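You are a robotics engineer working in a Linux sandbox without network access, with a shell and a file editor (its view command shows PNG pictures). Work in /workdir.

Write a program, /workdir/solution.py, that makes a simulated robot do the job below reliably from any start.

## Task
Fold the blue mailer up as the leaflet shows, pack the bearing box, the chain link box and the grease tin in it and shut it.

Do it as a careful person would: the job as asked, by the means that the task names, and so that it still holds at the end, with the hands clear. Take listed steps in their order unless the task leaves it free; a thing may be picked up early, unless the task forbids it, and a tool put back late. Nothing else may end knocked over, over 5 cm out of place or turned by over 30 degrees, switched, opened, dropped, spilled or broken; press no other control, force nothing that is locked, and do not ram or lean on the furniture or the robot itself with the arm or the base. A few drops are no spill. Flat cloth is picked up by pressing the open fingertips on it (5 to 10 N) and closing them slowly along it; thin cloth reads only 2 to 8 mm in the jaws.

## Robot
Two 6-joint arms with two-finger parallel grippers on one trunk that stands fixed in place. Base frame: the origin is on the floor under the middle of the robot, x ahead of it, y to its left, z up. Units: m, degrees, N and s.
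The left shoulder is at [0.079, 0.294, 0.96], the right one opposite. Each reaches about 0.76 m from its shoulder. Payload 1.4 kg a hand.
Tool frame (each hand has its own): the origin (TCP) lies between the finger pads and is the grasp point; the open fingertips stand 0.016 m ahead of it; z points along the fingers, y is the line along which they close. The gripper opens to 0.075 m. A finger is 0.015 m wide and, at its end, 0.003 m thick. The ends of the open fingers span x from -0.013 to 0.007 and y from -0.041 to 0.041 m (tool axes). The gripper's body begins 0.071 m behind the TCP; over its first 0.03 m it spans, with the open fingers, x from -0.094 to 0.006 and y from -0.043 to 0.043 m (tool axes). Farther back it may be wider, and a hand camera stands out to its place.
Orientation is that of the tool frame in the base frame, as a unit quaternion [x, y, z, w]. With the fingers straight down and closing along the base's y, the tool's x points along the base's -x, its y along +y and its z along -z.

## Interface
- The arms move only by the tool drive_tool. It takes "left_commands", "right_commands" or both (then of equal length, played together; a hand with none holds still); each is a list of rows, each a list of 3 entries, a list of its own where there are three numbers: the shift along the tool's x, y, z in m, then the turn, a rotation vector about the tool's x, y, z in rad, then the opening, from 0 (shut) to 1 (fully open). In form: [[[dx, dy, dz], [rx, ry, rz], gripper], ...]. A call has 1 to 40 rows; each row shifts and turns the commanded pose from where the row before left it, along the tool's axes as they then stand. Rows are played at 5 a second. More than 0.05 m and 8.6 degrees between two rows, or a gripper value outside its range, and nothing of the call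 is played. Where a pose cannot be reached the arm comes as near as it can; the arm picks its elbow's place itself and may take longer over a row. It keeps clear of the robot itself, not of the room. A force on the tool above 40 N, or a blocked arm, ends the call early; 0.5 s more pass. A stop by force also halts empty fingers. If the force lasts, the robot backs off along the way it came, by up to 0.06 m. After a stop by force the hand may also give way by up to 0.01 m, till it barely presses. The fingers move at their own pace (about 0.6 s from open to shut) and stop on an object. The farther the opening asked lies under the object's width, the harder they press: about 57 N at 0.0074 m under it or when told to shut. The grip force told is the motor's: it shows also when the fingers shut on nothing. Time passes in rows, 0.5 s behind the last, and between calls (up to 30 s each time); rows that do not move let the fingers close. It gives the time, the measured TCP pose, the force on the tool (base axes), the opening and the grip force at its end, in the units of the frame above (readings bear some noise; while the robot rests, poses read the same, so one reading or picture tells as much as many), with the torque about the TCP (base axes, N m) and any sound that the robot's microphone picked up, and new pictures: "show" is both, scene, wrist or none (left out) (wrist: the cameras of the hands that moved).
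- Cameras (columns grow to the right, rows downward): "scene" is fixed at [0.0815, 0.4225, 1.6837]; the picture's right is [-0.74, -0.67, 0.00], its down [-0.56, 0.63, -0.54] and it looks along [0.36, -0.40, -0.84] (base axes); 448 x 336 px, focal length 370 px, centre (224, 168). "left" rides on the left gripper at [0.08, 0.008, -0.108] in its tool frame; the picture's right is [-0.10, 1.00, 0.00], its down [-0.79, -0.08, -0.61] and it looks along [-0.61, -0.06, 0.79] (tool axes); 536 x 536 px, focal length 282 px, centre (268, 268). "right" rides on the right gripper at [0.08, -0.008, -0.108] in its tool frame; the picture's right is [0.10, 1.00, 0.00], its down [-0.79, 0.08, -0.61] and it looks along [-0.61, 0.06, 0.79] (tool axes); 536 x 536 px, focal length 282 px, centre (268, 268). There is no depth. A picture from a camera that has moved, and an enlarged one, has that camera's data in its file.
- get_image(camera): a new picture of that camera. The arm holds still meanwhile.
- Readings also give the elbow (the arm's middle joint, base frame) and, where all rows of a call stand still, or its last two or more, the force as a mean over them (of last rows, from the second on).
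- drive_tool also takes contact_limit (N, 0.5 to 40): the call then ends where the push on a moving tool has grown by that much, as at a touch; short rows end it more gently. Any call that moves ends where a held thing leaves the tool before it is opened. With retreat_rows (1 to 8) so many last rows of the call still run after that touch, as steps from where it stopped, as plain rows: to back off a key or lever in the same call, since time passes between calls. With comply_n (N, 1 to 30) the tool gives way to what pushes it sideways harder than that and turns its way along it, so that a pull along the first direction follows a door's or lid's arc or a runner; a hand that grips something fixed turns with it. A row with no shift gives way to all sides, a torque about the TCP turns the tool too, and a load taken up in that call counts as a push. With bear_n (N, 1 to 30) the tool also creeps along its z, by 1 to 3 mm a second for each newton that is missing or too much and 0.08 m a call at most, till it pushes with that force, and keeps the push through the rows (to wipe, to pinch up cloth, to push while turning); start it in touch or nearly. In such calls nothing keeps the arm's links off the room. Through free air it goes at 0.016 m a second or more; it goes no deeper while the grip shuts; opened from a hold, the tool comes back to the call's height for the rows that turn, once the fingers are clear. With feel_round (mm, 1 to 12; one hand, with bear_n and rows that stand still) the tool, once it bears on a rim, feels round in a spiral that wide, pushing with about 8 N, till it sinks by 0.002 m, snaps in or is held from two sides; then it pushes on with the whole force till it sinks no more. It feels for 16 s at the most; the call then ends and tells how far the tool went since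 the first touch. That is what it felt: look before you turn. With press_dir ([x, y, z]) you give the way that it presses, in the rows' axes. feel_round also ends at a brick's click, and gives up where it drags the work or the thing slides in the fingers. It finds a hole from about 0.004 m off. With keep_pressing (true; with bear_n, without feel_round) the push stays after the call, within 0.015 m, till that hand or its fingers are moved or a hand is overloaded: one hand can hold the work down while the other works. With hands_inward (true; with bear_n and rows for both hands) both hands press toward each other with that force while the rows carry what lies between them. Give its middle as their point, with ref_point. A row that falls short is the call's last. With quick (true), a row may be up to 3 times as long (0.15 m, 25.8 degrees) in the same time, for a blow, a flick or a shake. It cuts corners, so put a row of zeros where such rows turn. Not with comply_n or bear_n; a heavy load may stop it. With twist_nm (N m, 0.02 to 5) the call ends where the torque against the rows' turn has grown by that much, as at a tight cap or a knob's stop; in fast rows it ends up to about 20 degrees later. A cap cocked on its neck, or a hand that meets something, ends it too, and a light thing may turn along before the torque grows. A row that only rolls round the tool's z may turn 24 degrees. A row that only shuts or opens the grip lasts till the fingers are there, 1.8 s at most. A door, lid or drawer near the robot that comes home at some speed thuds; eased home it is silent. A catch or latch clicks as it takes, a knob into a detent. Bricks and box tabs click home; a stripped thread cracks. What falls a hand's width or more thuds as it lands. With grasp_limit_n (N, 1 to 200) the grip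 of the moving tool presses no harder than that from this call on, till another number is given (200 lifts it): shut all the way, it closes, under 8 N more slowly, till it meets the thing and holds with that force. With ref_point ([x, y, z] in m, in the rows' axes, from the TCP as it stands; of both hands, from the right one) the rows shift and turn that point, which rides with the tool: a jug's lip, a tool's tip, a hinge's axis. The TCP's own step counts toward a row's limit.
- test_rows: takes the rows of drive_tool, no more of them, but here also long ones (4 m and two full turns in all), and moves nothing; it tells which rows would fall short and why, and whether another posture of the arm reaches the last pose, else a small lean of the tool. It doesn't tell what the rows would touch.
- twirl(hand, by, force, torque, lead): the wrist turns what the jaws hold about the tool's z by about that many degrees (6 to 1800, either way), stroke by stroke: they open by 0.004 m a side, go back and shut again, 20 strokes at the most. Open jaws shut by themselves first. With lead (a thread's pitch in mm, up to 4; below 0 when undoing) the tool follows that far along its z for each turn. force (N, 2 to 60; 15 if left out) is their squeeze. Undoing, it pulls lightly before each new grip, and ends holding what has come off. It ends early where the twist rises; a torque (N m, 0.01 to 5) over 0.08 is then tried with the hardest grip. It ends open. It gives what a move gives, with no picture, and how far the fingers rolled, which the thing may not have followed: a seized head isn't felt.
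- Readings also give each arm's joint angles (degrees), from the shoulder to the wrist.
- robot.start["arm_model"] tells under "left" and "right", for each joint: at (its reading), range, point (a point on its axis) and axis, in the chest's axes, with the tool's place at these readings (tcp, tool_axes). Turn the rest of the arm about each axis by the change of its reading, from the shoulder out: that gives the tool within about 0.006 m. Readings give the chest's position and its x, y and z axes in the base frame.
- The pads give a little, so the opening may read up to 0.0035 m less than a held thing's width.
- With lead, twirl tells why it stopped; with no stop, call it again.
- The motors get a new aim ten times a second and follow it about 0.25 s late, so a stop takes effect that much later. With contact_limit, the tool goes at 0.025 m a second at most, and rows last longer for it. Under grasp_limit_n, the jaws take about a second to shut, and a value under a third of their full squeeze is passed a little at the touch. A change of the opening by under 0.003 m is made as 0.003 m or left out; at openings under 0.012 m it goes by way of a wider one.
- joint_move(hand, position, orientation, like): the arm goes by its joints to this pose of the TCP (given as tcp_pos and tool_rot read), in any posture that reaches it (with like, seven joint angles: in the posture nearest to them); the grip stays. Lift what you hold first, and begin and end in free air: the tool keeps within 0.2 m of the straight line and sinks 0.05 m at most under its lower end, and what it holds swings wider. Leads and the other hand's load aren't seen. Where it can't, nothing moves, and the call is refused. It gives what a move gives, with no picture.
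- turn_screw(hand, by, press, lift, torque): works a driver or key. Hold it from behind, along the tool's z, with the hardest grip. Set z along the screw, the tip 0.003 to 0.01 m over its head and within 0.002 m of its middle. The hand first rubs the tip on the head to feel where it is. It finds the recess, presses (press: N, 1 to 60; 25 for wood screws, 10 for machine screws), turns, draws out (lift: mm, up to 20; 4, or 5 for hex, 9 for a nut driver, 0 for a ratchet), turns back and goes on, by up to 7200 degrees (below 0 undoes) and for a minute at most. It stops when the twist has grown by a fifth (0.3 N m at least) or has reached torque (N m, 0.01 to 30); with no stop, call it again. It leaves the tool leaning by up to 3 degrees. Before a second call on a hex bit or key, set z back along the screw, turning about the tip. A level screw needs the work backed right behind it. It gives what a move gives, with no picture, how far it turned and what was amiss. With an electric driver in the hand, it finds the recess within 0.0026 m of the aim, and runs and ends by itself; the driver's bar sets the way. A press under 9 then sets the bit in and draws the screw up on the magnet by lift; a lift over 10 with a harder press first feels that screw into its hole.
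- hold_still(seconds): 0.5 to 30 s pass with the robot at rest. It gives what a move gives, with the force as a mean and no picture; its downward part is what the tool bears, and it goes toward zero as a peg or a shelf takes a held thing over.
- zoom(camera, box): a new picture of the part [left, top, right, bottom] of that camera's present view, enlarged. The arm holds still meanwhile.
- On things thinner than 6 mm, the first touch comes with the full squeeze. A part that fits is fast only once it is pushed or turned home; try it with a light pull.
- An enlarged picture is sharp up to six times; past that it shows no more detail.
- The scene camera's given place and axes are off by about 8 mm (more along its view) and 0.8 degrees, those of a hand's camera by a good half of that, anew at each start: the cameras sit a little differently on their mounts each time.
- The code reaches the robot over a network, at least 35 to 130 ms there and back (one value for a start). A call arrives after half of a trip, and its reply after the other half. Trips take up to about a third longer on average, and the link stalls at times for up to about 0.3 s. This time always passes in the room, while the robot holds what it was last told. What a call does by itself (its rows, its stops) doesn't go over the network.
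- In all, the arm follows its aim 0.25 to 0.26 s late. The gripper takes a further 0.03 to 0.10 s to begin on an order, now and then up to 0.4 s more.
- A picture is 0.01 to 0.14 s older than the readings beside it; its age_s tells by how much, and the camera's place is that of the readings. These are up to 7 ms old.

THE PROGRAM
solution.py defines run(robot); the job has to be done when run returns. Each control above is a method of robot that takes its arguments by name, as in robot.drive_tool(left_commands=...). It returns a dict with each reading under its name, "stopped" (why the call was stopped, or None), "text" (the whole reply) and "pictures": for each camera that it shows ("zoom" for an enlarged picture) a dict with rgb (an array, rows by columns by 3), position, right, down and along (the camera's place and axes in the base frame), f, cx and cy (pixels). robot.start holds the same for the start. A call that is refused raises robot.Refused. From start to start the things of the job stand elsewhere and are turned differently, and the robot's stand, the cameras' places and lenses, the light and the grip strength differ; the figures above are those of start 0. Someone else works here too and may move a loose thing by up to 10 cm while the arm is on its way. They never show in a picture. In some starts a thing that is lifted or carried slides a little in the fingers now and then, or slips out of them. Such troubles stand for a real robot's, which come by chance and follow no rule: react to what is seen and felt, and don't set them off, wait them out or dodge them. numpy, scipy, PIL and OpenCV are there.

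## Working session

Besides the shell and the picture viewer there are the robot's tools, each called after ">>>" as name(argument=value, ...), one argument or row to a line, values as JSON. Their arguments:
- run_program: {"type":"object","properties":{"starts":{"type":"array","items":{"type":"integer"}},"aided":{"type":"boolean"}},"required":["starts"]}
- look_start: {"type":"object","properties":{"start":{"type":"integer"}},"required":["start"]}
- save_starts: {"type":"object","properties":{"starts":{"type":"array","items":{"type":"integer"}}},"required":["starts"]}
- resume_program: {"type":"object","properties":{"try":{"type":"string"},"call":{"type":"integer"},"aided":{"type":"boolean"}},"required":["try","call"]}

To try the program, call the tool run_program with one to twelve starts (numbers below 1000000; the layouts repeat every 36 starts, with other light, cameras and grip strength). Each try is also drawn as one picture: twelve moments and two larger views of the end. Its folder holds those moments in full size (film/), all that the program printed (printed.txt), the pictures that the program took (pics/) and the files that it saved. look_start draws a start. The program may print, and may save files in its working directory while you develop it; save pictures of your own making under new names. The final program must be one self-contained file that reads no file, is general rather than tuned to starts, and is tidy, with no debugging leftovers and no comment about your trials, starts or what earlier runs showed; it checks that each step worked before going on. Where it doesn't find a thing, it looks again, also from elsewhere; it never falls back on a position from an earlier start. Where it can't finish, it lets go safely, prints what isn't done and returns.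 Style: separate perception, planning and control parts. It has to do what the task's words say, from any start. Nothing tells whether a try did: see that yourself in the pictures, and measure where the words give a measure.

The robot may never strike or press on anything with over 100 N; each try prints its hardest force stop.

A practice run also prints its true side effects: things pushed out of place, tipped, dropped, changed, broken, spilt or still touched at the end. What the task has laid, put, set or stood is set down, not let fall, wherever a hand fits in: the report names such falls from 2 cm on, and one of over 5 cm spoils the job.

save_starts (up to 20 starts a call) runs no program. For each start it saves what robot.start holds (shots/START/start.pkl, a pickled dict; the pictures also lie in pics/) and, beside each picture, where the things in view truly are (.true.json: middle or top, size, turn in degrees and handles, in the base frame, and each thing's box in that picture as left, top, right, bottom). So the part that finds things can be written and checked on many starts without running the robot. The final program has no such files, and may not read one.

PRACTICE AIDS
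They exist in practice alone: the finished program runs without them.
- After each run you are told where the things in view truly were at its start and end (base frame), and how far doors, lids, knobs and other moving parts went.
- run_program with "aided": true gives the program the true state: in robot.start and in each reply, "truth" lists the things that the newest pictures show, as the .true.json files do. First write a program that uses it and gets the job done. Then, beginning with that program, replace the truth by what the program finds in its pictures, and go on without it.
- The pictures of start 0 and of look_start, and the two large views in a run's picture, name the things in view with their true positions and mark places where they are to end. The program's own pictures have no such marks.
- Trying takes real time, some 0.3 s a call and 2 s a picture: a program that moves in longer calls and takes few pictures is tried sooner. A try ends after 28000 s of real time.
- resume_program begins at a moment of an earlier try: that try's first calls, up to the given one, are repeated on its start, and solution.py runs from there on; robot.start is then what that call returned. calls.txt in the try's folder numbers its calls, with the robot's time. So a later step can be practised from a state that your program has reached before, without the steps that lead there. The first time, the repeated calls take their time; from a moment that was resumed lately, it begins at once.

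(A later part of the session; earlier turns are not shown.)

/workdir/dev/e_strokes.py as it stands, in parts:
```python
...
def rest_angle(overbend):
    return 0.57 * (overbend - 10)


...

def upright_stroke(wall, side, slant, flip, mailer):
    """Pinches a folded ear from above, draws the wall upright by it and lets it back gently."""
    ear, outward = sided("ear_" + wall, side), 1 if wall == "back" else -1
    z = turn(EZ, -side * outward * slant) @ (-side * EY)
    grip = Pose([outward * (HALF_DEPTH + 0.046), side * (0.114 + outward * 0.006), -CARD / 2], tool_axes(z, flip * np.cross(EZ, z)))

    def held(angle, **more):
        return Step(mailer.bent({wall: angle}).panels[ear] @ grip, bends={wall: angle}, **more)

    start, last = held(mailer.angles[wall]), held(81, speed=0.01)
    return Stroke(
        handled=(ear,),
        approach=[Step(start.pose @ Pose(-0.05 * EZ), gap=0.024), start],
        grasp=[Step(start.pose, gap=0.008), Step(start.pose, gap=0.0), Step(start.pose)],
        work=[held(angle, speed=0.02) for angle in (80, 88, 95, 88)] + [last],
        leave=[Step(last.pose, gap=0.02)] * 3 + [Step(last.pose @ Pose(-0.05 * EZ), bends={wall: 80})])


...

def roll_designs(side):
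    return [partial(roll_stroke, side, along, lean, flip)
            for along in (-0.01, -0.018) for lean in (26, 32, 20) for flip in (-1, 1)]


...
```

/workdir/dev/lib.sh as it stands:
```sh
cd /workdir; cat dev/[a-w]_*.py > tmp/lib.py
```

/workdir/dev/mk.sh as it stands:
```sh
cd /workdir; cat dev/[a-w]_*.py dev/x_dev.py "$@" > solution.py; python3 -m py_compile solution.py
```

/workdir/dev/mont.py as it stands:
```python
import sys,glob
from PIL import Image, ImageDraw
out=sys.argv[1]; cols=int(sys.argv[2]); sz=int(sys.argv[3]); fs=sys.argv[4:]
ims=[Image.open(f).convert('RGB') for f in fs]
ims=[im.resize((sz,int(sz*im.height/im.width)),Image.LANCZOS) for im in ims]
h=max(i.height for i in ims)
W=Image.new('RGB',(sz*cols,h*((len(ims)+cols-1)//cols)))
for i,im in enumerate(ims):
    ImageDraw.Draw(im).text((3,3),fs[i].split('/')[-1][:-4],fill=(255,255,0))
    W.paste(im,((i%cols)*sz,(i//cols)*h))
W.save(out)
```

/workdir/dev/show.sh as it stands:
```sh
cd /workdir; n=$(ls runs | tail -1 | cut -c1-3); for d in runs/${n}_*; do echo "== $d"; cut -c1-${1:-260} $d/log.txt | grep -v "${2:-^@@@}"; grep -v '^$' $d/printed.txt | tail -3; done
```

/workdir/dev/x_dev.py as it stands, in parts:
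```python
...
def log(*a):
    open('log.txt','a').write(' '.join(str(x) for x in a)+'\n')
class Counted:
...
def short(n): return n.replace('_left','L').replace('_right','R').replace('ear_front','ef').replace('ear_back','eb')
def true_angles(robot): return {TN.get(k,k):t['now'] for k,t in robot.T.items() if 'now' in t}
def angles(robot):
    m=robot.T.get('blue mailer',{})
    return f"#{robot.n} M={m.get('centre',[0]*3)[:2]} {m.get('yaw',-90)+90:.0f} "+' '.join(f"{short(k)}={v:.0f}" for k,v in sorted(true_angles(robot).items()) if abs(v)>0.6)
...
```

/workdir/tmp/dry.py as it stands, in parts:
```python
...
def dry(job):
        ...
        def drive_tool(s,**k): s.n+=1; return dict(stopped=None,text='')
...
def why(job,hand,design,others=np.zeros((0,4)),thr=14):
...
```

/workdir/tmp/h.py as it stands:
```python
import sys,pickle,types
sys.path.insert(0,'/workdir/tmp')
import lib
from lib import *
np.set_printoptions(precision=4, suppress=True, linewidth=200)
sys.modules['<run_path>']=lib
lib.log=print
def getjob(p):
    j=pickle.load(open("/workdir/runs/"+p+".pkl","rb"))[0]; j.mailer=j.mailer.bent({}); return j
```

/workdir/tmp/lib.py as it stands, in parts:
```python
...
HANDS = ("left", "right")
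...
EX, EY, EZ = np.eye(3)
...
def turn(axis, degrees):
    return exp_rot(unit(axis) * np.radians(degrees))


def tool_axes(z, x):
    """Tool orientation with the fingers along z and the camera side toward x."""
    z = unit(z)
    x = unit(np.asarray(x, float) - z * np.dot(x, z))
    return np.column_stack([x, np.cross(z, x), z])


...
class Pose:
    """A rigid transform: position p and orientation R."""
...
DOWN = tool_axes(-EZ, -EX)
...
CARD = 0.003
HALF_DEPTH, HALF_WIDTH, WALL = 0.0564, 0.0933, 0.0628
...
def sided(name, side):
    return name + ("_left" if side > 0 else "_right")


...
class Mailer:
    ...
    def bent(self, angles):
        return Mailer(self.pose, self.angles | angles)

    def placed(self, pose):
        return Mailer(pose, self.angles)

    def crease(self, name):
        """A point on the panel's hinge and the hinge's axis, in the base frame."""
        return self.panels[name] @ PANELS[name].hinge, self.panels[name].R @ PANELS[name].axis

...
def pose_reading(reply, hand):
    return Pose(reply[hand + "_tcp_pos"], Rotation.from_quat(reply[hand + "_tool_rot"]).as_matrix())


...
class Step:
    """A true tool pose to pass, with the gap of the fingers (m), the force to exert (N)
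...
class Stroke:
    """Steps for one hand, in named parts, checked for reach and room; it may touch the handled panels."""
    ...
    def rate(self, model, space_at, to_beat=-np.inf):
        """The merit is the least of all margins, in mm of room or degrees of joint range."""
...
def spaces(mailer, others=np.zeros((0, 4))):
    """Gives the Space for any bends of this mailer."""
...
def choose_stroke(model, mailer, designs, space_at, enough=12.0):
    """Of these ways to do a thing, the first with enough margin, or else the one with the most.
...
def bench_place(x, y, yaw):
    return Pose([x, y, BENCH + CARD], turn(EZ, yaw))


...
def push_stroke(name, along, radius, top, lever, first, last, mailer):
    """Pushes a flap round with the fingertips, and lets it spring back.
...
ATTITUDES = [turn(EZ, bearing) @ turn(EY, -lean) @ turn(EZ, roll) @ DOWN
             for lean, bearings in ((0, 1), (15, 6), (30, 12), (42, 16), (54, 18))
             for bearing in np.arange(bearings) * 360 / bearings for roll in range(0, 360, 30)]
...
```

View /workdir/tmp/m.png

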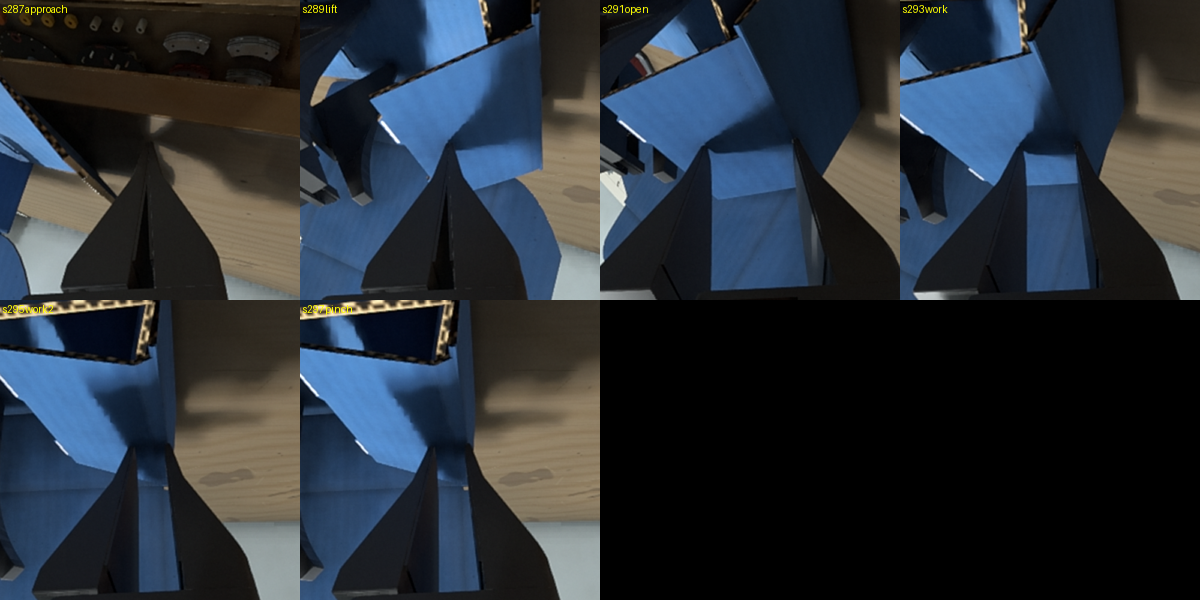

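```bash
cd /workdir; grep -h -B3 -A3 'front=1[3-9][0-9]\|back=1[3-9][0-9]' runs/03[0-3]*/log.txt | grep -v 'settle\|hold\|CHECK' | cut -c1-170 | head -50; ls runs/03[1-3]*/*.pkl | grep -v see
```

```text
  see#102 [0.377 0.232] 13.5 s0.94/151 back=34(33) lid=0(-0) ebL=50(50)  | M=[0.384, 0.234] 14 back=33 ebL=50 efR=1
    approach left err [0.7 0.6 0.6] F [-2.6, -1.5, 1.6] #103 M=[0.384, 0.234] 14 back=33 ebL=50 efR=1
    grasp left err [2.8 3.7 3.2] F [-2.9, -2.3, 1.4] #104 M=[0.388, 0.234] 13 back=43 ebL=27 efR=1
    work left err [0.1 3.9 9.7] F [2.6, 7.1, 8.7] #106 M=[0.381, 0.233] 15 back=150 ebL=-29 ebR=-29 efR=1 lid=1
    back left err [-4.4  3.4 -1.3] F [-0.2, 3.8, 2.1] #107 M=[0.384, 0.233] 14 back=90 ebL=9 ebR=-12 efR=1 innerR=4 lid=1 outerL=3 outerR=-10 topR=3
    release left err [-2.   5.1 -1.3] F [0.7, 1.0, -0.1] #108 M=[0.384, 0.234] 14 back=81 ebL=6 ebR=-12 efR=1 lid=1 outerR=-1
    leave left err [2.4 1.6 3.7] F [0.1, -2.4, -0.2] #109 M=[0.384, 0.234] 14 back=81 ebL=6 ebR=-12 efR=1 lid=1 outerR=-1
--
plan left tip_over_stroke front -0.03 0.063 168 8 1 m22
  see#158 [0.421 0.231] -4.6 s0.95/114 
      #160 efL=-6 efR=-5 front=140
    work err [-16   2  12] F [-7  0 16]
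      #161 efR=-1 front=74
  see#163 [0.421 0.227] -4.7 s0.86/181 front=74 efL=6(-6) efR=-0 ['ear_front_left']
--
plan left tip_over_stroke front -0.03 0.063 168 8 1 m22
  see#173 [0.423 0.23 ] -4.7 s0.93/120 
      #175 efL=-11 efR=-8 front=142
    work err [-12   0  15] F [-8  0 16]
      #176 efL=-6 efR=-1 front=79
  see#178 [0.42  0.229] -4.7 s0.87/187 front=80 efL=-6 efR=-1 ['ear_front_left']
runs/031_start0/c1.pkl
runs/031_start0/c2.pkl
runs/031_start0/w111.pkl
runs/031_start0/w96.pkl
runs/033_start0/c4.pkl
runs/033_start0/c5-1.pkl
runs/033_start0/c51.pkl
runs/033_start0/w152.pkl
runs/033_start0/w167.pkl
runs/033_start0/w180.pkl
```

```bash
cd /workdir; cat > dev/e24.py <<'E'
@guarded
def run(robot):
    r=Counted(robot,299)
    def do(name,rows,**k):
        p=r.drive_tool(left_commands=rows,**k); T=true_angles(r)
        log(name,*[f"{short(n)}={T.get(n,0):.1f}" for n in ('front','back','outer_left','top_left','inner_left','ear_front_left','ear_back_left')],'gap %.1f'%(p['left_finger_gap']*1e3),p['left_finger_force'],p['left_force'],p['stopped'] or '')
    z=lambda g,d=(0,0,0):[list(d),[0,0,0],g]
    do('wait',[z(0)]*20,grasp_limit_n=25)
    for k in range(3):
        do('wig',[z(0,(0,.002,0))]*2+[z(0)]+[z(0,(0,-.002,0))]*4+[z(0)]+[z(0,(0,.002,0))]*2)
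    do('hard',[z(0)]*15,grasp_limit_n=200)
    for k in range(3):
        do('wig',[z(0,(0,.002,0))]*2+[z(0)]+[z(0,(0,-.002,0))]*4+[z(0)]+[z(0,(0,.002,0))]*2)
    for k in range(4):
        do('cycle',[z(.3)]*4+[z(0)]*7)
E
sh dev/mk.sh dev/e24.py
```

```text
(no output)
```

>>> resume_program(
  try="044_start0",
  call=299,
  aided=true,
)

```text
start 0: the program ran to its end; ended at 732 s after 12 calls; force stops 0; side effects: spares mailer is still touched; spares mailer left side is still touched; spares mailer left inner is still touched; picture: runs/046_start0/film.png
truly, at the start (base frame, m): blue mailer middle [0.488, 0.246, 0.741], turned -85.0 degrees; bearing box middle [0.511, -0.099, 0.752], turned -27.0 degrees; blue mailer inside top [0.492, 0.246, 0.743], turned -85.0 degrees; chain link box middle [0.473, -0.162, 0.752], turned -34.0 degrees; grease tin middle [0.436, -0.224, 0.753], turned -31.0 degrees; blue mailer front wall middle [0.401, 0.238, 0.741], turned to 0.0 degrees (shut 90.0, open 0.0); blue mailer right front ear middle [0.412, 0.124, 0.741], turned to -0.0 degrees (shut 90.0, open 0.0); blue mailer left front ear middle [0.392, 0.353, 0.741], turned to -0.0 degrees (shut 90.0, open 0.0); blue mailer right outer wall middle [0.499, 0.121, 0.741], turned to -0.0 degrees (shut 90.0, open 0.0); blue mailer right wall top middle [0.502, 0.087, 0.741], turned to 0.0 degrees (shut 90.0, open 0.0); blue mailer left outer wall middle [0.477, 0.37, 0.741], turned to -0.0 degrees (shut 90.0, open 0.0); blue mailer right inner wall middle [0.505, 0.053, 0.741], turned to 0.0 degrees (shut 90.0, open 0.0); blue mailer back wall middle [0.576, 0.254, 0.741], turned to -0.0 degrees (shut 90.0, open 0.0); blue mailer left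 wall top middle [0.474, 0.405, 0.741], turned to 0.0 degrees (shut 90.0, open 0.0); blue mailer right back ear middle [0.584, 0.139, 0.741], turned to 0.0 degrees (shut 90.0, open 0.0); blue mailer left inner wall middle [0.471, 0.439, 0.741], turned to 0.0 degrees (shut 90.0, open 0.0)
truly, at the end (base frame, m): blue mailer middle [0.378, 0.24, 0.741], turned -85.0 degrees; bearing box middle [0.511, -0.099, 0.752], turned -27.0 degrees; blue mailer inside top [0.382, 0.24, 0.743], turned -85.0 degrees; chain link box middle [0.473, -0.162, 0.752], turned -34.0 degrees; grease tin middle [0.436, -0.224, 0.753], turned -31.0 degrees; blue mailer left inner wall middle [0.371, 0.326, 0.777], turned to 122.5 degrees (shut 90.0, open 0.0); blue mailer left outer wall middle [0.37, 0.332, 0.773], turned to 90.4 degrees (shut 90.0, open 0.0); blue mailer left wall top middle [0.37, 0.329, 0.806], turned to 56.9 degrees (shut 90.0, open 0.0); blue mailer left front ear middle [0.334, 0.326, 0.775], turned to 89.9 degrees (shut 90.0, open 0.0); blue mailer left back ear middle [0.407, 0.332, 0.775], turned to 89.9 degrees (shut 90.0, open 0.0); blue mailer back wall middle [0.439, 0.244, 0.773], turned to 81.4 degrees (shut 90.0, open 0.0); blue mailer front wall middle [0.317, 0.235, 0.772], turned to 81.4 degrees (shut 90.0, open 0.0); blue mailer right outer wall middle [0.388, 0.115, 0.742], turned to 0.0 degrees (shut 90.0, open 0.0); blue mailer right front ear middle [0.326, 0.12, 0.771], turned to -1.0 degrees (shut 90.0, open 0.0); blue mailer right back ear middle [0.453, 0.131, 0.771], turned to -11.8 degrees (shut 90.0, open 0.0); blue mailer left lid wing middle [0.445, 0.35, 0.858], turned to -1.3 degrees (shut 90.0, open 0.0)
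truly, parts that move: blue mailer front wall turns from 90 (shut) to 0 (open) degrees: 0 at the start, 0 to 81.4 on the way, 81.4 at the end; blue mailer right front ear turns from 90 (shut) to 0 (open) degrees: -0 at the start, -1 to -0 on the way, -1 at the end; blue mailer left front ear turns from 90 (shut) to 0 (open) degrees: -0 at the start, -0 to 101 on the way, 89.9 at the end; blue mailer right outer wall turns from 90 (shut) to 0 (open) degrees: -0 at the start, -0 to -0 on the way, 0 at the end; blue mailer right wall top turns from 90 (shut) to 0 (open) degrees: 0 at the start, -0.1 to 0 on the way, -0.1 at the end; blue mailer left outer wall turns from 90 (shut) to 0 (open) degrees: -0 at the start, -0 to 91.7 on the way, 90.4 at the end; blue mailer right inner wall turns from 90 (shut) to 0 (open) degrees: 0 at the start, 0 to 0 on the way, 0 at the end; blue mailer back wall turns from 90 (shut) to 0 (open) degrees: -0 at the start, -0 to 81.4 on the way, 81.4 at the end
```

```bash
cd /workdir; sh dev/show.sh 220 '^      #'
```

```text
== runs/046_start0
wait front=80.0 back=80.6 outerL=90.4 topL=56.3 innerL=122.2 efL=90.0 ebL=0.0 gap 8.7 21.4 [-3.2, 1.0, 11.8] 
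wig front=80.7 back=80.9 outerL=90.4 topL=58.3 innerL=121.1 efL=89.9 ebL=0.0 gap 8.5 21.8 [-2.3, -1.3, 8.8] 
wig front=80.9 back=81.0 outerL=90.4 topL=59.1 innerL=120.5 efL=90.0 ebL=0.0 gap 8.5 21.7 [-2.1, 0.1, 10.4] 
wig front=81.1 back=81.2 outerL=90.4 topL=59.3 innerL=120.2 efL=89.9 ebL=0.0 gap 8.5 22.2 [-2.1, -0.1, 10.6] 
hard front=81.2 back=81.3 outerL=90.4 topL=59.3 innerL=120.3 efL=89.9 ebL=0.0 gap 8.0 57.0 [-3.4, -0.2, 12.5] 
wig front=81.2 back=81.3 outerL=90.4 topL=59.2 innerL=120.4 efL=89.9 ebL=0.0 gap 8.0 56.7 [-2.4, 0.0, 12.6] 
wig front=81.3 back=81.4 outerL=90.4 topL=59.3 innerL=120.3 efL=89.9 ebL=0.0 gap 8.0 56.9 [-3.4, 1.1, 12.9] 
wig front=81.3 back=81.4 outerL=90.4 topL=59.2 innerL=120.3 efL=89.9 ebL=0.0 gap 8.0 57.3 [-3.4, 1.0, 13.0] 
cycle front=81.4 back=81.4 outerL=89.7 topL=55.0 innerL=112.9 efL=89.5 ebL=0.0 gap 22.3 0.0 [-0.7, -0.2, 0.6] 
cycle front=81.4 back=81.4 outerL=90.4 topL=57.2 innerL=122.3 efL=89.9 ebL=0.0 gap 8.0 56.9 [0.7, -0.5, -0.1] 
cycle front=81.4 back=81.4 outerL=90.4 topL=57.0 innerL=122.4 efL=89.9 ebL=0.0 gap 8.0 57.0 [-0.1, 0.0, -0.4] 
cycle front=81.4 back=81.4 outerL=90.4 topL=56.9 innerL=122.5 efL=89.9 ebL=0.0 gap 8.0 56.9 [0.0, -1.2, -0.4] 
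```

```bash
cd /workdir; cat > dev/e24.py <<'E'
@guarded
def run(robot):
    r=Counted(robot,300)
    R=pose_reading(robot.start,'left').R; dn=R.T@-EZ
    def do(name,rows,**k):
        p=r.drive_tool(left_commands=rows,**k); T=true_angles(r)
        log(name,*[f"{short(n)}={T.get(n,0):.1f}" for n in ('front','back','outer_left','top_left','inner_left','ear_front_left')],'gap %.1f'%(p['left_finger_gap']*1e3),p['left_finger_force'],p['left_force'],p['left_tcp_pos'][2],p['stopped'] or '')
    z=lambda g,d=(0,0,0):[list(map(float,d)),[0,0,0],g]
    for F in (5,9,13):
        do('open',[z(.22)]*4+[z(.22,-dn*.004)]*(3 if F==5 else 7)+[z(.22)]*2,grasp_limit_n=25)
        do('shut',[z(0)]*25,grasp_limit_n=F)
        for k in range(4): do('down%d'%F,[z(0,dn*.002)]*4+[z(0)]*2)
    do('open',[z(.3)]*6,grasp_limit_n=25)
E
sh dev/mk.sh dev/e24.py
```

```text
(no output)
```

>>> resume_program(
  try="046_start0",
  call=300,
  aided=true,
)

```text
start 0: the program ran to its end; ended at 754 s after 19 calls; force stops 1, the hardest at 42 N; side effects: spares mailer is still touched; spares mailer left inner is still touched; picture: runs/047_start0/film.png
truly, at the start (base frame, m): blue mailer middle [0.488, 0.246, 0.741], turned -85.0 degrees; bearing box middle [0.511, -0.099, 0.752], turned -27.0 degrees; blue mailer inside top [0.492, 0.246, 0.743], turned -85.0 degrees; chain link box middle [0.473, -0.162, 0.752], turned -34.0 degrees; grease tin middle [0.436, -0.224, 0.753], turned -31.0 degrees; blue mailer front wall middle [0.401, 0.238, 0.741], turned to 0.0 degrees (shut 90.0, open 0.0); blue mailer right front ear middle [0.412, 0.124, 0.741], turned to -0.0 degrees (shut 90.0, open 0.0); blue mailer left front ear middle [0.392, 0.353, 0.741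], turned to -0.0 degrees (shut 90.0, open 0.0); blue mailer right outer wall middle [0.499, 0.121, 0.741], turned to -0.0 degrees (shut 90.0, open 0.0); blue mailer right wall top middle [0.502, 0.087, 0.741], turned to 0.0 degrees (shut 90.0, open 0.0); blue mailer left outer wall middle [0.477, 0.37, 0.741], turned to -0.0 degrees (shut 90.0, open 0.0); blue mailer right inner wall middle [0.505, 0.053, 0.741], turned to 0.0 degrees (shut 90.0, open 0.0); blue mailer back wall middle [0.576, 0.254, 0.741], turned to -0.0 degrees (shut 90.0, open 0.0); blue mailer left wall top middle [0.474, 0.405, 0.741], turned to 0.0 degrees (shut 90.0, open 0.0); blue mailer right back ear middle [0.584, 0.139, 0.741], turned to 0.0 degrees (shut 90.0, open 0.0); blue mailer left inner wall middle [0.471, 0.439, 0.741], turned to 0.0 degrees (shut 90.0, open 0.0)
truly, at the end (base frame, m): blue mailer middle [0.378, 0.24, 0.741], turned -85.0 degrees; bearing box middle [0.511, -0.099, 0.752], turned -27.0 degrees; blue mailer inside top [0.382, 0.24, 0.743], turned -85.0 degrees; chain link box middle [0.473, -0.162, 0.752], turned -34.0 degrees; grease tin middle [0.436, -0.224, 0.753], turned -31.0 degrees; blue mailer left outer wall middle [0.37, 0.333, 0.773], turned to 90.0 degrees (shut 90.0, open 0.0); blue mailer left inner wall middle [0.371, 0.324, 0.777], turned to 115.9 degrees (shut 90.0, open 0.0); blue mailer left front ear middle [0.335, 0.327, 0.775], turned to 89.6 degrees (shut 90.0, open 0.0); blue mailer left wall top middle [0.371, 0.33, 0.806], turned to 58.3 degrees (shut 90.0, open 0.0); blue mailer left back ear middle [0.407, 0.332, 0.775], turned to 89.6 degrees (shut 90.0, open 0.0); blue mailer back wall middle [0.439, 0.245, 0.773], turned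 to 81.8 degrees (shut 90.0, open 0.0); blue mailer front wall middle [0.317, 0.235, 0.772], turned to 81.7 degrees (shut 90.0, open 0.0); blue mailer right outer wall middle [0.388, 0.115, 0.742], turned to 0.0 degrees (shut 90.0, open 0.0); blue mailer right front ear middle [0.326, 0.12, 0.771], turned to -1.0 degrees (shut 90.0, open 0.0); blue mailer right back ear middle [0.453, 0.131, 0.771], turned to -11.8 degrees (shut 90.0, open 0.0); blue mailer lid middle [0.452, 0.246, 0.858], turned to -1.4 degrees (shut 90.0, open 0.0)
truly, parts that move: blue mailer front wall turns from 90 (shut) to 0 (open) degrees: 0 at the start, 0 to 81.7 on the way, 81.7 at the end; blue mailer right front ear turns from 90 (shut) to 0 (open) degrees: -0 at the start, -1 to -0 on the way, -1 at the end; blue mailer left front ear turns from 90 (shut) to 0 (open) degrees: -0 at the start, -0 to 90 on the way, 89.6 at the end; blue mailer right outer wall turns from 90 (shut) to 0 (open) degrees: -0 at the start, -0 to -0 on the way, 0 at the end; blue mailer right wall top turns from 90 (shut) to 0 (open) degrees: 0 at the start, 0 to 0 on the way, 0 at the end; blue mailer left outer wall turns from 90 (shut) to 0 (open) degrees: -0 at the start, -0 to 90.4 on the way, 90 at the end; blue mailer right inner wall turns from 90 (shut) to 0 (open) degrees: 0 at the start, 0 to 0 on the way, 0 at the end; blue mailer back wall turns from 90 (shut) to 0 (open) degrees: -0 at the start, -0 to 81.8 on the way, 81.8 at the end
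```

```bash
cd /workdir; sh dev/show.sh 220 '^      #'
```

```text
== runs/047_start0
open front=80.5 back=80.8 outerL=90.1 topL=50.5 innerL=118.5 efL=89.6 gap 16.8 1.4 [0.1, -0.6, 1.5] 0.789 
shut front=80.9 back=81.0 outerL=90.4 topL=57.5 innerL=121.9 efL=89.9 gap 8.3 43.7 [0.5, 0.2, -1.0] 0.7889 
down5 front=81.0 back=81.1 outerL=90.4 topL=59.6 innerL=119.9 efL=90.0 gap 9.2 5.7 [-2.4, -0.2, 9.0] 0.7792 
down5 front=81.2 back=81.2 outerL=90.4 topL=60.3 innerL=119.3 efL=90.0 gap 9.2 5.6 [-1.9, 0.9, 8.3] 0.7726 
down5 front=81.2 back=81.3 outerL=90.4 topL=60.5 innerL=119.1 efL=90.0 gap 9.2 5.7 [-1.6, 2.0, 9.0] 0.7658 
down5 front=81.3 back=81.4 outerL=90.4 topL=60.7 innerL=118.9 efL=90.0 gap 9.2 5.9 [-6.2, 1.4, 17.7] 0.7618 
open front=81.4 back=81.5 outerL=90.2 topL=56.3 innerL=118.1 efL=89.7 gap 16.3 0.7 [1.8, -1.2, -1.4] 0.768 
shut front=81.5 back=81.5 outerL=90.4 topL=58.7 innerL=120.8 efL=89.9 gap 8.5 26.4 [1.5, 0.8, 0.6] 0.7678 
down9 front=81.5 back=81.5 outerL=90.4 topL=58.9 innerL=120.7 efL=89.9 gap 8.5 26.1 [0.0, 0.2, 2.7] 0.7671 
down9 front=81.5 back=81.5 outerL=90.4 topL=59.5 innerL=120.1 efL=89.9 gap 8.5 27.1 [-6.5, 0.3, 17.8] 0.7661 
down9 front=81.5 back=81.6 outerL=90.4 topL=60.9 innerL=118.7 efL=89.9 gap 8.7 26.9 [-13.0, -1.1, 31.5] 0.7638 
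down9 front=81.6 back=81.7 outerL=90.3 topL=62.8 innerL=116.9 efL=89.8 gap 8.7 27.2 [-14.6, -0.5, 34.3] 0.7584 
open front=81.7 back=81.7 outerL=90.0 topL=58.1 innerL=116.4 efL=89.6 gap 16.8 0.0 [0.9, 0.8, -1.6] 0.7648 
shut front=81.7 back=81.7 outerL=90.4 topL=59.5 innerL=120.0 efL=89.9 gap 9.0 15.5 [1.6, 0.9, -0.5] 0.7646 
down13 front=81.7 back=81.7 outerL=90.4 topL=59.6 innerL=119.9 efL=89.9 gap 9.0 15.0 [-0.9, 0.7, 4.1] 0.7637 
down13 front=81.7 back=81.7 outerL=90.4 topL=60.4 innerL=119.2 efL=90.0 gap 9.0 15.6 [-7.3, -0.5, 18.3] 0.763 
down13 front=81.7 back=81.8 outerL=90.4 topL=61.3 innerL=118.3 efL=90.0 gap 9.0 15.8 [-11.8, -1.0, 29.4] 0.761 
down13 front=81.7 back=81.8 outerL=90.3 topL=61.6 innerL=118.1 efL=89.9 gap 9.0 15.8 [-5.4, 0.1, 12.0] 0.7624 stopped in row 5 (left hand): the force on the tool passed its limit at 42 N (the readings are from after the 
open front=81.7 back=81.8 outerL=90.0 topL=58.3 innerL=115.9 efL=89.6 gap 23.0 0.8 [-0.1, -0.6, 0.7] 0.7639 
```

```bash
cd /workdir; cat > dev/e24.py <<'E'
@guarded
def run(robot):
    r=Counted(robot,319)
    R=pose_reading(robot.start,'left').R; dn=R.T@-EZ
    def do(name,rows,**k):
        p=r.drive_tool(left_commands=rows,**k); T=true_angles(r)
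        log(name,*[f"{short(n)}={T.get(n,0):.1f}" for n in ('front','back','outer_left','top_left','inner_left','ear_front_left')],'gap %.1f'%(p['left_finger_gap']*1e3),p['left_finger_force'],p['left_force'],p['left_tcp_pos'][2],p['stopped'] or '')
    z=lambda g,d=(0,0,0):[list(map(float,d)),[0,0,0],g]
    do('open',[z(.5)]*6)
    cv2.imwrite('a.png',r.get_image(camera='left')['pictures']['left']['rgb'][...,::-1])
    do('up',[z(.5,-dn*.005)]*5+[z(.5)]*2)
    do('up',[z(.5,-dn*.01)]*6+[z(.5)]*5)
    cv2.imwrite('b.png',r.get_image(camera='left')['pictures']['left']['rgb'][...,::-1])
E
sh dev/mk.sh dev/e24.py; tail -5 runs/047_start0/calls.txt | cut -c1-200
```

```text
315 745.4 s drive_tool
316 747.2 s drive_tool
317 749.0 s drive_tool
318 750.6 s drive_tool
319 753.4 s drive_tool
```

>>> resume_program(
  try="047_start0",
  call=319,
  aided=true,
)

```text
start 0: the program ran to its end; ended at 761 s after 5 calls; force stops 1, the hardest at 42 N; side effects: spares mailer left inner is still touched; picture: runs/048_start0/film.png
truly, at the start (base frame, m): blue mailer middle [0.488, 0.246, 0.741], turned -85.0 degrees; bearing box middle [0.511, -0.099, 0.752], turned -27.0 degrees; blue mailer inside top [0.492, 0.246, 0.743], turned -85.0 degrees; chain link box middle [0.473, -0.162, 0.752], turned -34.0 degrees; grease tin middle [0.436, -0.224, 0.753], turned -31.0 degrees; blue mailer front wall middle [0.401, 0.238, 0.741], turned to 0.0 degrees (shut 90.0, open 0.0); blue mailer right front ear middle [0.412, 0.124, 0.741], turned to -0.0 degrees (shut 90.0, open 0.0); blue mailer left front ear middle [0.392, 0.353, 0.741], turned to -0.0 degrees (shut 90.0, open 0.0); blue mailer right outer wall middle [0.499, 0.121, 0.741], turned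 to -0.0 degrees (shut 90.0, open 0.0); blue mailer right wall top middle [0.502, 0.087, 0.741], turned to 0.0 degrees (shut 90.0, open 0.0); blue mailer left outer wall middle [0.477, 0.37, 0.741], turned to -0.0 degrees (shut 90.0, open 0.0); blue mailer right inner wall middle [0.505, 0.053, 0.741], turned to 0.0 degrees (shut 90.0, open 0.0); blue mailer back wall middle [0.576, 0.254, 0.741], turned to -0.0 degrees (shut 90.0, open 0.0); blue mailer left wall top middle [0.474, 0.405, 0.741], turned to 0.0 degrees (shut 90.0, open 0.0); blue mailer right back ear middle [0.584, 0.139, 0.741], turned to 0.0 degrees (shut 90.0, open 0.0); blue mailer left inner wall middle [0.471, 0.439, 0.741], turned to 0.0 degrees (shut 90.0, open 0.0)
truly, at the end (base frame, m): blue mailer middle [0.374, 0.243, 0.742], turned -85.0 degrees; bearing box middle [0.511, -0.099, 0.752], turned -27.0 degrees; blue mailer inside top [0.378, 0.243, 0.743], turned -85.0 degrees; chain link box middle [0.473, -0.162, 0.752], turned -34.0 degrees; grease tin middle [0.436, -0.224, 0.753], turned -31.0 degrees; blue mailer left inner wall middle [0.366, 0.333, 0.809], turned to 74.9 degrees (shut 90.0, open 0.0); blue mailer left wall top middle [0.363, 0.364, 0.801], turned to 34.3 degrees (shut 90.0, open 0.0); blue mailer left front ear middle [0.328, 0.333, 0.776], turned to 82.4 degrees (shut 90.0, open 0.0); blue mailer left outer wall middle [0.364, 0.35, 0.77], turned to 63.2 degrees (shut 90.0, open 0.0); blue mailer back wall middle [0.435, 0.249, 0.773], turned to 80.0 degrees (shut 90.0, open 0.0); blue mailer front wall middle [0.312, 0.238, 0.772], turned to 79.4 degrees (shut 90.0, open 0.0); blue mailer left back ear middle [0.403, 0.338, 0.776], turned to 86.0 degrees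 (shut 90.0, open 0.0); blue mailer right outer wall middle [0.385, 0.119, 0.742], turned to -0.1 degrees (shut 90.0, open 0.0); blue mailer left lid wing middle [0.443, 0.355, 0.858], turned to -1.3 degrees (shut 90.0, open 0.0); blue mailer right back ear middle [0.45, 0.135, 0.77], turned to -11.8 degrees (shut 90.0, open 0.0); blue mailer right front ear middle [0.321, 0.123, 0.771], turned to -1.0 degrees (shut 90.0, open 0.0)
truly, parts that move: blue mailer front wall turns from 90 (shut) to 0 (open) degrees: 0 at the start, 0 to 81.7 on the way, 79.4 at the end; blue mailer right front ear turns from 90 (shut) to 0 (open) degrees: -0 at the start, -1 to -0 on the way, -1 at the end; blue mailer left front ear turns from 90 (shut) to 0 (open) degrees: -0 at the start, -0 to 90 on the way, 82.4 at the end; blue mailer right outer wall turns from 90 (shut) to 0 (open) degrees: -0 at the start, -0.1 to 0.1 on the way, -0.1 at the end; blue mailer right wall top turns from 90 (shut) to 0 (open) degrees: 0 at the start, 0 to 0 on the way, -0 at the end; blue mailer left outer wall turns from 90 (shut) to 0 (open) degrees: -0 at the start, -0 to 90.4 on the way, 63.2 at the end; blue mailer right inner wall turns from 90 (shut) to 0 (open) degrees: 0 at the start, 0 to 0 on the way, 0 at the end; blue mailer back wall turns from 90 (shut) to 0 (open) degrees: -0 at the start, -0 to 81.8 on the way, 80 at the end
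```

```bash
cd /workdir; sh dev/show.sh 220 '^      #';  n=$(ls runs | tail -1); python3 dev/mont.py tmp/m.png 2 536 runs/$n/a.png runs/$n/b.png
```

```text
== runs/048_start0
open front=81.7 back=81.7 outerL=89.6 topL=54.8 innerL=111.8 efL=89.4 gap 38.0 0.7 [-0.2, 1.0, 1.0] 0.7639 
up front=81.4 back=81.5 outerL=88.5 topL=47.0 innerL=104.4 efL=89.2 gap 37.5 0.9 [-0.1, -0.4, -3.0] 0.7747 
up front=79.4 back=80.0 outerL=63.3 topL=34.3 innerL=74.9 efL=82.4 gap 37.5 0.1 [0.2, -0.3, -2.1] 0.8346 
```

View /workdir/tmp/m.png

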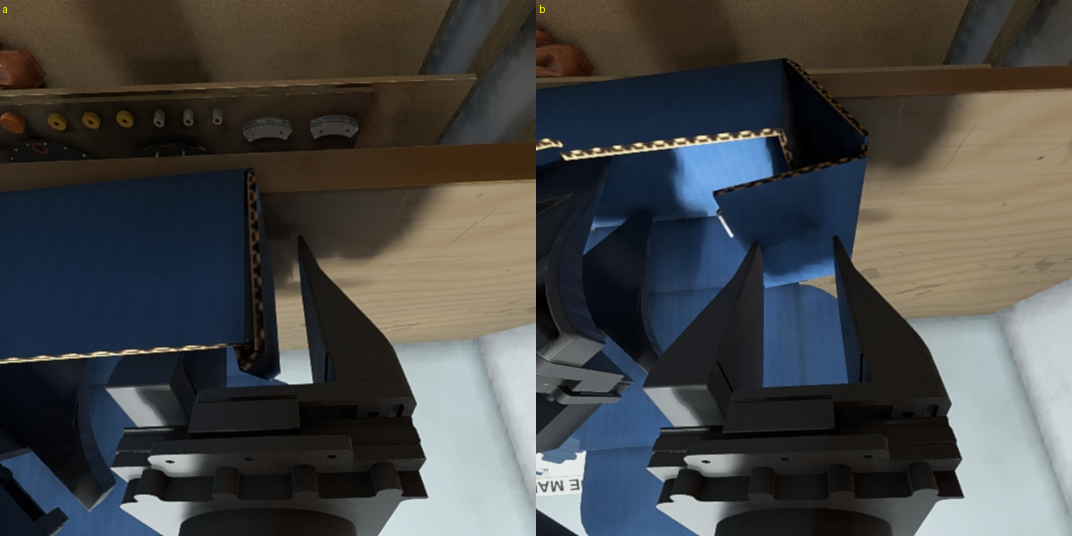

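```bash
cd /workdir; sh dev/lib.sh; cat > tmp/t.py <<'E'
from dry import *
import time
job=dry(getjob('035_start0/c51')); M0=job.mailer
print({k:round(v) for k,v in M0.angles.items() if abs(v)>1})
def ends(hand,M,design):
    model=job.arms[hand].model; sp=spaces(M); n=[0,0]; fit=[0,0]
    for R in ATTITUDES:
        s=design(R,R,M); w=s.parts['work']
        for k,steps in enumerate(([w[0],*s.parts['approach']],w[-1:])):
            fit[k]+=all(x.fits for x in steps)
            e=Stroke(s.handled,end=steps); e.rate(model,sp,3.0); n[k]+=e.merit>3
    return n,fit
for place in ((0.372,0.228,-15),(0.372,0.228,4),(0.36,0.21,-30),(0.345,0.225,10)):
  M=M0.placed(bench_place(*place))
  for wall in ('back','front'):
    ear=sided('ear_'+wall,-1); down=-np.sign(M.crease(ear)[1][2])
    for hand in HANDS:
        print(place,wall,hand,[ends(hand,M,partial(push_stroke,ear,down*lower,0.044,top,0.03)) for lower,top in ((0.012,156),(0,140))],flush=True)
E
cd tmp; time python3 t.py
```

```text
{'front': 72, 'back': 65, 'ear_back_left': 86, 'ear_front_left': 83, 'ear_back_right': -11, 'ear_front_right': -2}
(0.372, 0.228, -15) back left [([0, np.int64(150)], [108, 381]), ([0, np.int64(170)], [120, 385])]
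(0.372, 0.228, -15) back right [([0, np.int64(71)], [108, 381]), ([0, np.int64(92)], [120, 385])]
(0.372, 0.228, -15) front left [([0, np.int64(130)], [145, 338]), ([0, np.int64(144)], [157, 342])]
(0.372, 0.228, -15) front right [([0, np.int64(61)], [145, 338]), ([0, np.int64(78)], [157, 342])]
(0.372, 0.228, 4) back left [([0, np.int64(139)], [108, 381]), ([0, np.int64(170)], [120, 385])]
(0.372, 0.228, 4) back right [([0, np.int64(75)], [108, 381]), ([0, np.int64(97)], [120, 385])]
(0.372, 0.228, 4) front left [([np.int64(9), np.int64(120)], [145, 338]), ([np.int64(15), np.int64(134)], [157, 342])]
(0.372, 0.228, 4) front right [([np.int64(5), np.int64(59)], [145, 338]), ([np.int64(9), np.int64(75)], [157, 342])]
(0.36, 0.21, -30) back left [([0, np.int64(147)], [108, 381]), ([0, np.int64(170)], [120, 385])]
(0.36, 0.21, -30) back right [([np.int64(7), np.int64(67)], [108, 381]), ([np.int64(10), np.int64(94)], [120, 385])]
(0.36, 0.21, -30) front left [([0, np.int64(116)], [145, 338]), ([0, np.int64(121)], [157, 342])]
(0.36, 0.21, -30) front right [([0, np.int64(56)], [145, 338]), ([0, np.int64(65)], [157, 342])]
(0.345, 0.225, 10) back left [([0, np.int64(130)], [108, 381]), ([0, np.int64(159)], [120, 385])]
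(0.345, 0.225, 10) back right [([0, np.int64(82)], [108, 381]), ([0, np.int64(101)], [120, 385])]
(0.345, 0.225, 10) front left [([np.int64(7), np.int64(122)], [145, 338]), ([np.int64(10), np.int64(130)], [157, 342])]
(0.345, 0.225, 10) front right [([np.int64(3), np.int64(63)], [145, 338]), ([np.int64(6), np.int64(80)], [157, 342])]
real	1m31.158s
user	1m30.584s
sys	0m0.127s
```

```bash
cd /workdir; python3 - <<'E'
s=open('dev/e_strokes.py').read()
a=s.index('def upright_stroke'); b=s.index('def roll_designs')
new='''def turn_ear_stroke(wall, side, top, first, last, flip, mailer):
    """Pinches an ear, turns it in to the top angle and lets it back gently.

    first and last: how far the fingers slant off the ear's crease at the two ends of the turn."""
    ear, outward = sided("ear_" + wall, side), 1 if wall == "back" else -1
    now, standing = mailer.angles[ear], mailer.angles[wall]
    rest = max(now, rest_angle(top))

    def held(angle, **more):
        share = np.clip((angle - now) / (top - now), 0, 1)
        slant = first + share * (last - first)
        z = turn(EZ, side * outward * slant) @ (-outward * EX)
        spot = [outward * (HALF_DEPTH + 0.04), side * 0.127, -CARD / 2]
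        bends = {ear: angle, wall: standing + min(1, 3 * share) * max(0, 78 - standing)}
        return Step(mailer.bent(bends).panels[ear] @ Pose(spot, tool_axes(z, flip * np.cross(EZ, z))), bends=bends, **more)

    start, end = held(now), held(rest)
    return Stroke(
        handled=(ear,),
        approach=[Step(start.pose @ Pose(-0.045 * EZ), gap=0.022), start],
        grasp=[Step(start.pose, gap=0.008), Step(start.pose, gap=0.0), Step(start.pose)],
        work=[held(angle) for angle in np.linspace(now, top, 2 + int(top - now) // 12)[1:]],
        back=[held(angle) for angle in np.linspace(top, rest, 6)[1:]],
        leave=[Step(end.pose, gap=0.02)] * 3 + [Step(end.pose @ Pose(-0.045 * EZ), bends=end.bends)])


def turn_ear_designs(wall, side, top):
    slants = product((60, 50, 70), (45, 55, 35)) if wall == "back" else product((0, 15, 30, -12), (0, -15, 15, -30))
    return [partial(turn_ear_stroke, wall, side, top, first, last, flip) for first, last in slants for flip in (1, -1)]


'''
open('dev/e_strokes.py','w').write(s[:a]+new+s[b:])
E
sh dev/lib.sh; cat > tmp/t.py <<'E'
from dry import *
job=dry(getjob('033_start0/c4')); M0=job.mailer
print({k:round(v) for k,v in M0.angles.items() if abs(v)>1})
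for place in ((0.372,0.228,-15),(0.372,0.228,-5),(0.365,0.235,4),(0.40,0.228,-5)):
  M=M0.placed(bench_place(*place)); sp=spaces(M)
  for wall,side,hand in (('back',-1,'right'),('front',-1,'right'),('front',-1,'left'),('back',1,'left'),('front',1,'left')):
        out=[]
        for top in (150,135,115,95):
            s=choose_stroke(job.arms[hand].model,M,turn_ear_designs(wall,side,top),sp)
            out.append(f'{top}:'+('-' if s is None else f'{s.merit:.0f}{s.design.args[3:]}'))
        print(place,wall,side,hand,*out,flush=True)
E
cd tmp; time python3 t.py
```

```text
{'front': 79, 'back': 76, 'ear_back_left': 6, 'ear_front_left': -5, 'ear_back_right': -13, 'ear_front_right': -2}
(0.372, 0.228, -15) back -1 right 150:- 135:- 115:- 95:-
(0.372, 0.228, -15) front -1 right 150:- 135:- 115:- 95:9(15, 15, -1)
(0.372, 0.228, -15) front -1 left 150:14(0, 0, 1) 135:22(0, 0, 1) 115:30(0, 0, 1) 95:32(0, 0, 1)
(0.372, 0.228, -15) back 1 left 150:- 135:- 115:- 95:-
(0.372, 0.228, -15) front 1 left 150:14(0, 0, -1) 135:22(0, 0, -1) 115:30(0, 0, -1) 95:35(0, 0, -1)
(0.372, 0.228, -5) back -1 right 150:- 135:- 115:- 95:-
(0.372, 0.228, -5) front -1 right 150:- 135:- 115:- 95:3(15, 0, -1)
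(0.372, 0.228, -5) front -1 left 150:14(0, 0, 1) 135:22(0, 0, 1) 115:30(0, 0, 1) 95:35(0, 0, 1)
(0.372, 0.228, -5) back 1 left 150:- 135:- 115:- 95:-
(0.372, 0.228, -5) front 1 left 150:14(0, 0, -1) 135:22(0, 0, -1) 115:30(0, 0, -1) 95:33(0, 0, -1)
(0.365, 0.235, 4) back -1 right 150:- 135:- 115:- 95:-
(0.365, 0.235, 4) front -1 right 150:- 135:- 115:- 95:-
(0.365, 0.235, 4) front -1 left 150:14(0, 0, 1) 135:22(0, 0, 1) 115:30(0, 0, 1) 95:35(0, 0, 1)
(0.365, 0.235, 4) back 1 left 150:- 135:- 115:- 95:-
(0.365, 0.235, 4) front 1 left 150:14(0, 0, -1) 135:22(0, 0, -1) 115:25(0, 0, -1) 95:25(0, 0, -1)
(0.4, 0.228, -5) back -1 right 150:- 135:- 115:- 95:-
(0.4, 0.228, -5) front -1 right 150:- 135:- 115:- 95:-
(0.4, 0.228, -5) front -1 left 150:14(0, 0, 1) 135:22(0, 0, 1) 115:30(0, 0, 1) 95:35(0, 0, 1)
(0.4, 0.228, -5) back 1 left 150:- 135:- 115:- 95:-
(0.4, 0.228, -5) front 1 left 150:14(0, 0, -1) 135:22(0, 0, -1) 115:30(0, 0, -1) 95:35(0, 0, -1)
real	0m12.950s
user	0m13.039s
sys	0m0.064s
```

```bash
cd /workdir; cat > tmp/t.py <<'E'
from dry import *
job=dry(getjob('033_start0/c4')); M0=job.mailer
for place in ((0.372,0.228,-15),):
  job.mailer=M0.placed(bench_place(*place))
  for side,hand in ((-1,'right'),(1,'left')):
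    for f in (1,-1):
      for a,b in ((60,50),(45,45)):
        why(job,hand,partial(turn_ear_stroke,'back',side,110,a,b,f),thr=3)
E
cd tmp; python3 t.py | cut -c1-420
```

```text
('back', -1, 110, 60, 50, 1) approach0:room[88,0,-116]=-7 approach1:room[88,0,-116]=-14 grasp0:wing_right[-68,10,-50]=-1 grasp1:wing_right[-68,10,-50]=-3 work0:wing_right[-68,10,-50]=3 work1:wing_right[-68,-10,-50]=-2 work1:room[88,0,-116]=-5 work2:wing_right[-68,-10,-50]=-1 work9:IK[61, 84, 14, 78, 128, 83] work10:IK[61, 91, 14, 91, 126, 94] back0:IK[61, 84, 14, 79, 128, 84]
('back', -1, 110, 45, 45, 1) approach1:wing_right[-77,0,-88]=-1 grasp0:wing_right[-46,10,-50]=-1 grasp1:wing_right[-46,10,-50]=-5 work0:wing_right[-77,0,-88]=-5 work1:wing_right[-77,0,-88]=-3 work2:wing_right[-68,-10,-50]=-3 work3:wing_right[-77,-28,-88]=-2 work4:wing_right[-77,-28,-88]=1 work9:IK[60, 83, 14, 79, 122, 82] work10:IK[60, 90, 14, 91, 122, 92] back0:IK[60, 84, 14, 79, 122, 82]
('back', -1, 110, 60, 50, -1) approach0:IK[26, 55, 110, -25, 31, 124] approach1:IK[31, 61, 105, -32, 35, 124] work0:IK[35, 57, 115, -45, 47, 124] work1:IK[39, 55, 123, -52, 60, 124] work2:IK[44, 52, 127, -55, 74, 124] work3:IK[50, 50, 129, -53, 87, 124] work4:IK[55, 48, 128, -46, 100, 124] work5:IK[59, 46, 125, -35, 111, 124] work6:IK[63, 45, 120, -20, 119, 124] work7:IK[65, 45, 112, -2, 125, 124] work8:IK[67, 46, 10
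('back', -1, 110, 45, 45, -1) approach0:IK[28, 49, 100, 8, 42, 124] approach1:IK[33, 55, 97, 1, 43, 124] work0:IK[35, 50, 109, -14, 52, 124] work1:IK[39, 46, 117, -24, 62, 124] work2:IK[44, 44, 122, -29, 73, 124] work3:IK[49, 43, 124, -30, 84, 124] work4:IK[53, 42, 124, -26, 95, 124] work5:IK[57, 41, 122, -19, 104, 124] work6:IK[61, 41, 117, -8, 112, 124] work7:IK[63, 42, 110, 6, 118, 124] work8:IK[65, 45, 102, 22, 1
('back', 1, 110, 60, 50, 1) approach0:IK[-28, 97, 14, 92, 52, 50] approach1:IK[-24, 104, 14, 92, 51, 49] work4:IK[-25, 34, 136, -9, 51, 124] work5:IK[-20, 30, 147, -27, 60, 125] work6:IK[-14, 28, 155, -41, 71, 125] work7:IK[-6, 29, 160, -49, 85, 125] work8:IK[3, 29, 161, -51, 100, 125] back0:IK[-5, 29, 160, -50, 86, 125] back1:IK[-13, 28, 156, -43, 74, 125] back2:IK[-19, 29, 150, -31, 62, 125] back3:IK[-24, 32, 140, 
('back', 1, 110, 45, 45, 1) approach0:IK[-24, 88, 14, 92, 62, 56] approach1:IK[-21, 81, 39, 92, 61, 57] work4:IK[-22, 30, 132, 3, 60, 124] work5:IK[-18, 25, 143, -12, 66, 125] work6:IK[-12, 23, 151, -25, 75, 125] work7:IK[-5, 23, 156, -34, 87, 125] work8:IK[3, 24, 158, -37, 99, 125] back0:IK[-5, 23, 157, -34, 88, 125] back1:IK[-11, 23, 152, -27, 77, 125] back2:IK[-17, 25, 145, -16, 68, 125] back3:IK[-21, 28, 136, -2,
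('back', 1, 110, 60, 50, -1) approach0:IK[-22, 88, 14, 92, 48, -123] approach1:IK[-18, 81, 32, 92, 46, -123] work0:wing_left[-68,10,-50]=-2
('back', 1, 110, 45, 45, -1) approach0:IK[-17, 75, 29, 92, 58, -119] approach1:IK[-14, 66, 54, 89, 57, -116] work0:wing_left[-46,10,-50]=-4 work1:wing_left[-68,10,-50]=-2 work2:wing_left[-77,28,-88]=-0
```

```bash
cd /workdir; cat > tmp/t.py <<'E'
from dry import *
job=dry(getjob('033_start0/c4')); M0=job.mailer
print({k:round(v) for k,v in M0.angles.items() if abs(v)>1})
fine=[(lean,b,roll) for lean in (15,25,35,45,55,65,75) for b in range(0,190,15) for roll in range(0,360,20)]
ear='ear_back_right'; model=job.arms['right'].model
for place in ((0.372,0.228,-15),(0.372,0.228,0),(0.36,0.21,-30)):
  M=M0.placed(bench_place(*place)); sp=spaces(M); down=-np.sign(M.crease(ear)[1][2])
  for lower in (0.012,0.0):
    res=[]
    for lean,b,roll in fine:
        R=turn(EZ,b)@turn(EY,-lean)@turn(EZ,roll)@DOWN
        s=push_stroke(ear,down*lower,0.044,100,0.03,R,R,M); w=s.parts['work']
        e=Stroke(s.handled,end=[w[0],*s.parts['approach']]); e.rate(model,sp,0.0)
        if e.merit>0: res.append((round(e.merit),lean,b,roll))
    print(place,lower,len(res),sorted(res)[::-1][:9],flush=True)
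E
cd tmp; time python3 t.py | cut -c1-420
```

```text
{'front': 79, 'back': 76, 'ear_back_left': 6, 'ear_front_left': -5, 'ear_back_right': -13, 'ear_front_right': -2}
(0.372, 0.228, -15) 0.012 21 [(23, 45, 105, 300), (16, 55, 105, 300), (16, 35, 105, 240), (13, 45, 105, 280), (12, 45, 120, 300), (12, 45, 105, 260), (12, 25, 120, 240), (12, 25, 120, 220), (10, 25, 135, 180)]
(0.372, 0.228, -15) 0.0 35 [(24, 35, 105, 240), (23, 45, 105, 300), (21, 55, 105, 300), (16, 45, 120, 300), (16, 45, 105, 280), (16, 45, 105, 260), (16, 35, 105, 220), (16, 25, 135, 180), (16, 25, 120, 220)]
(0.372, 0.228, 0) 0.012 0 []
(0.372, 0.228, 0) 0.0 1 [(3, 45, 105, 320)]
(0.36, 0.21, -30) 0.012 71 [(24, 45, 135, 280), (23, 45, 120, 280), (23, 45, 105, 300), (22, 45, 105, 280), (21, 45, 150, 300), (21, 45, 135, 300), (21, 45, 120, 300), (20, 35, 120, 260), (19, 35, 150, 260)]
(0.36, 0.21, -30) 0.0 103 [(32, 45, 105, 280), (31, 45, 120, 280), (29, 45, 135, 280), (27, 55, 135, 300), (27, 55, 120, 300), (27, 45, 135, 260), (26, 55, 105, 300), (26, 25, 150, 200), (25, 55, 135, 280)]
real	0m26.944s
user	0m26.959s
sys	0m0.046s
```

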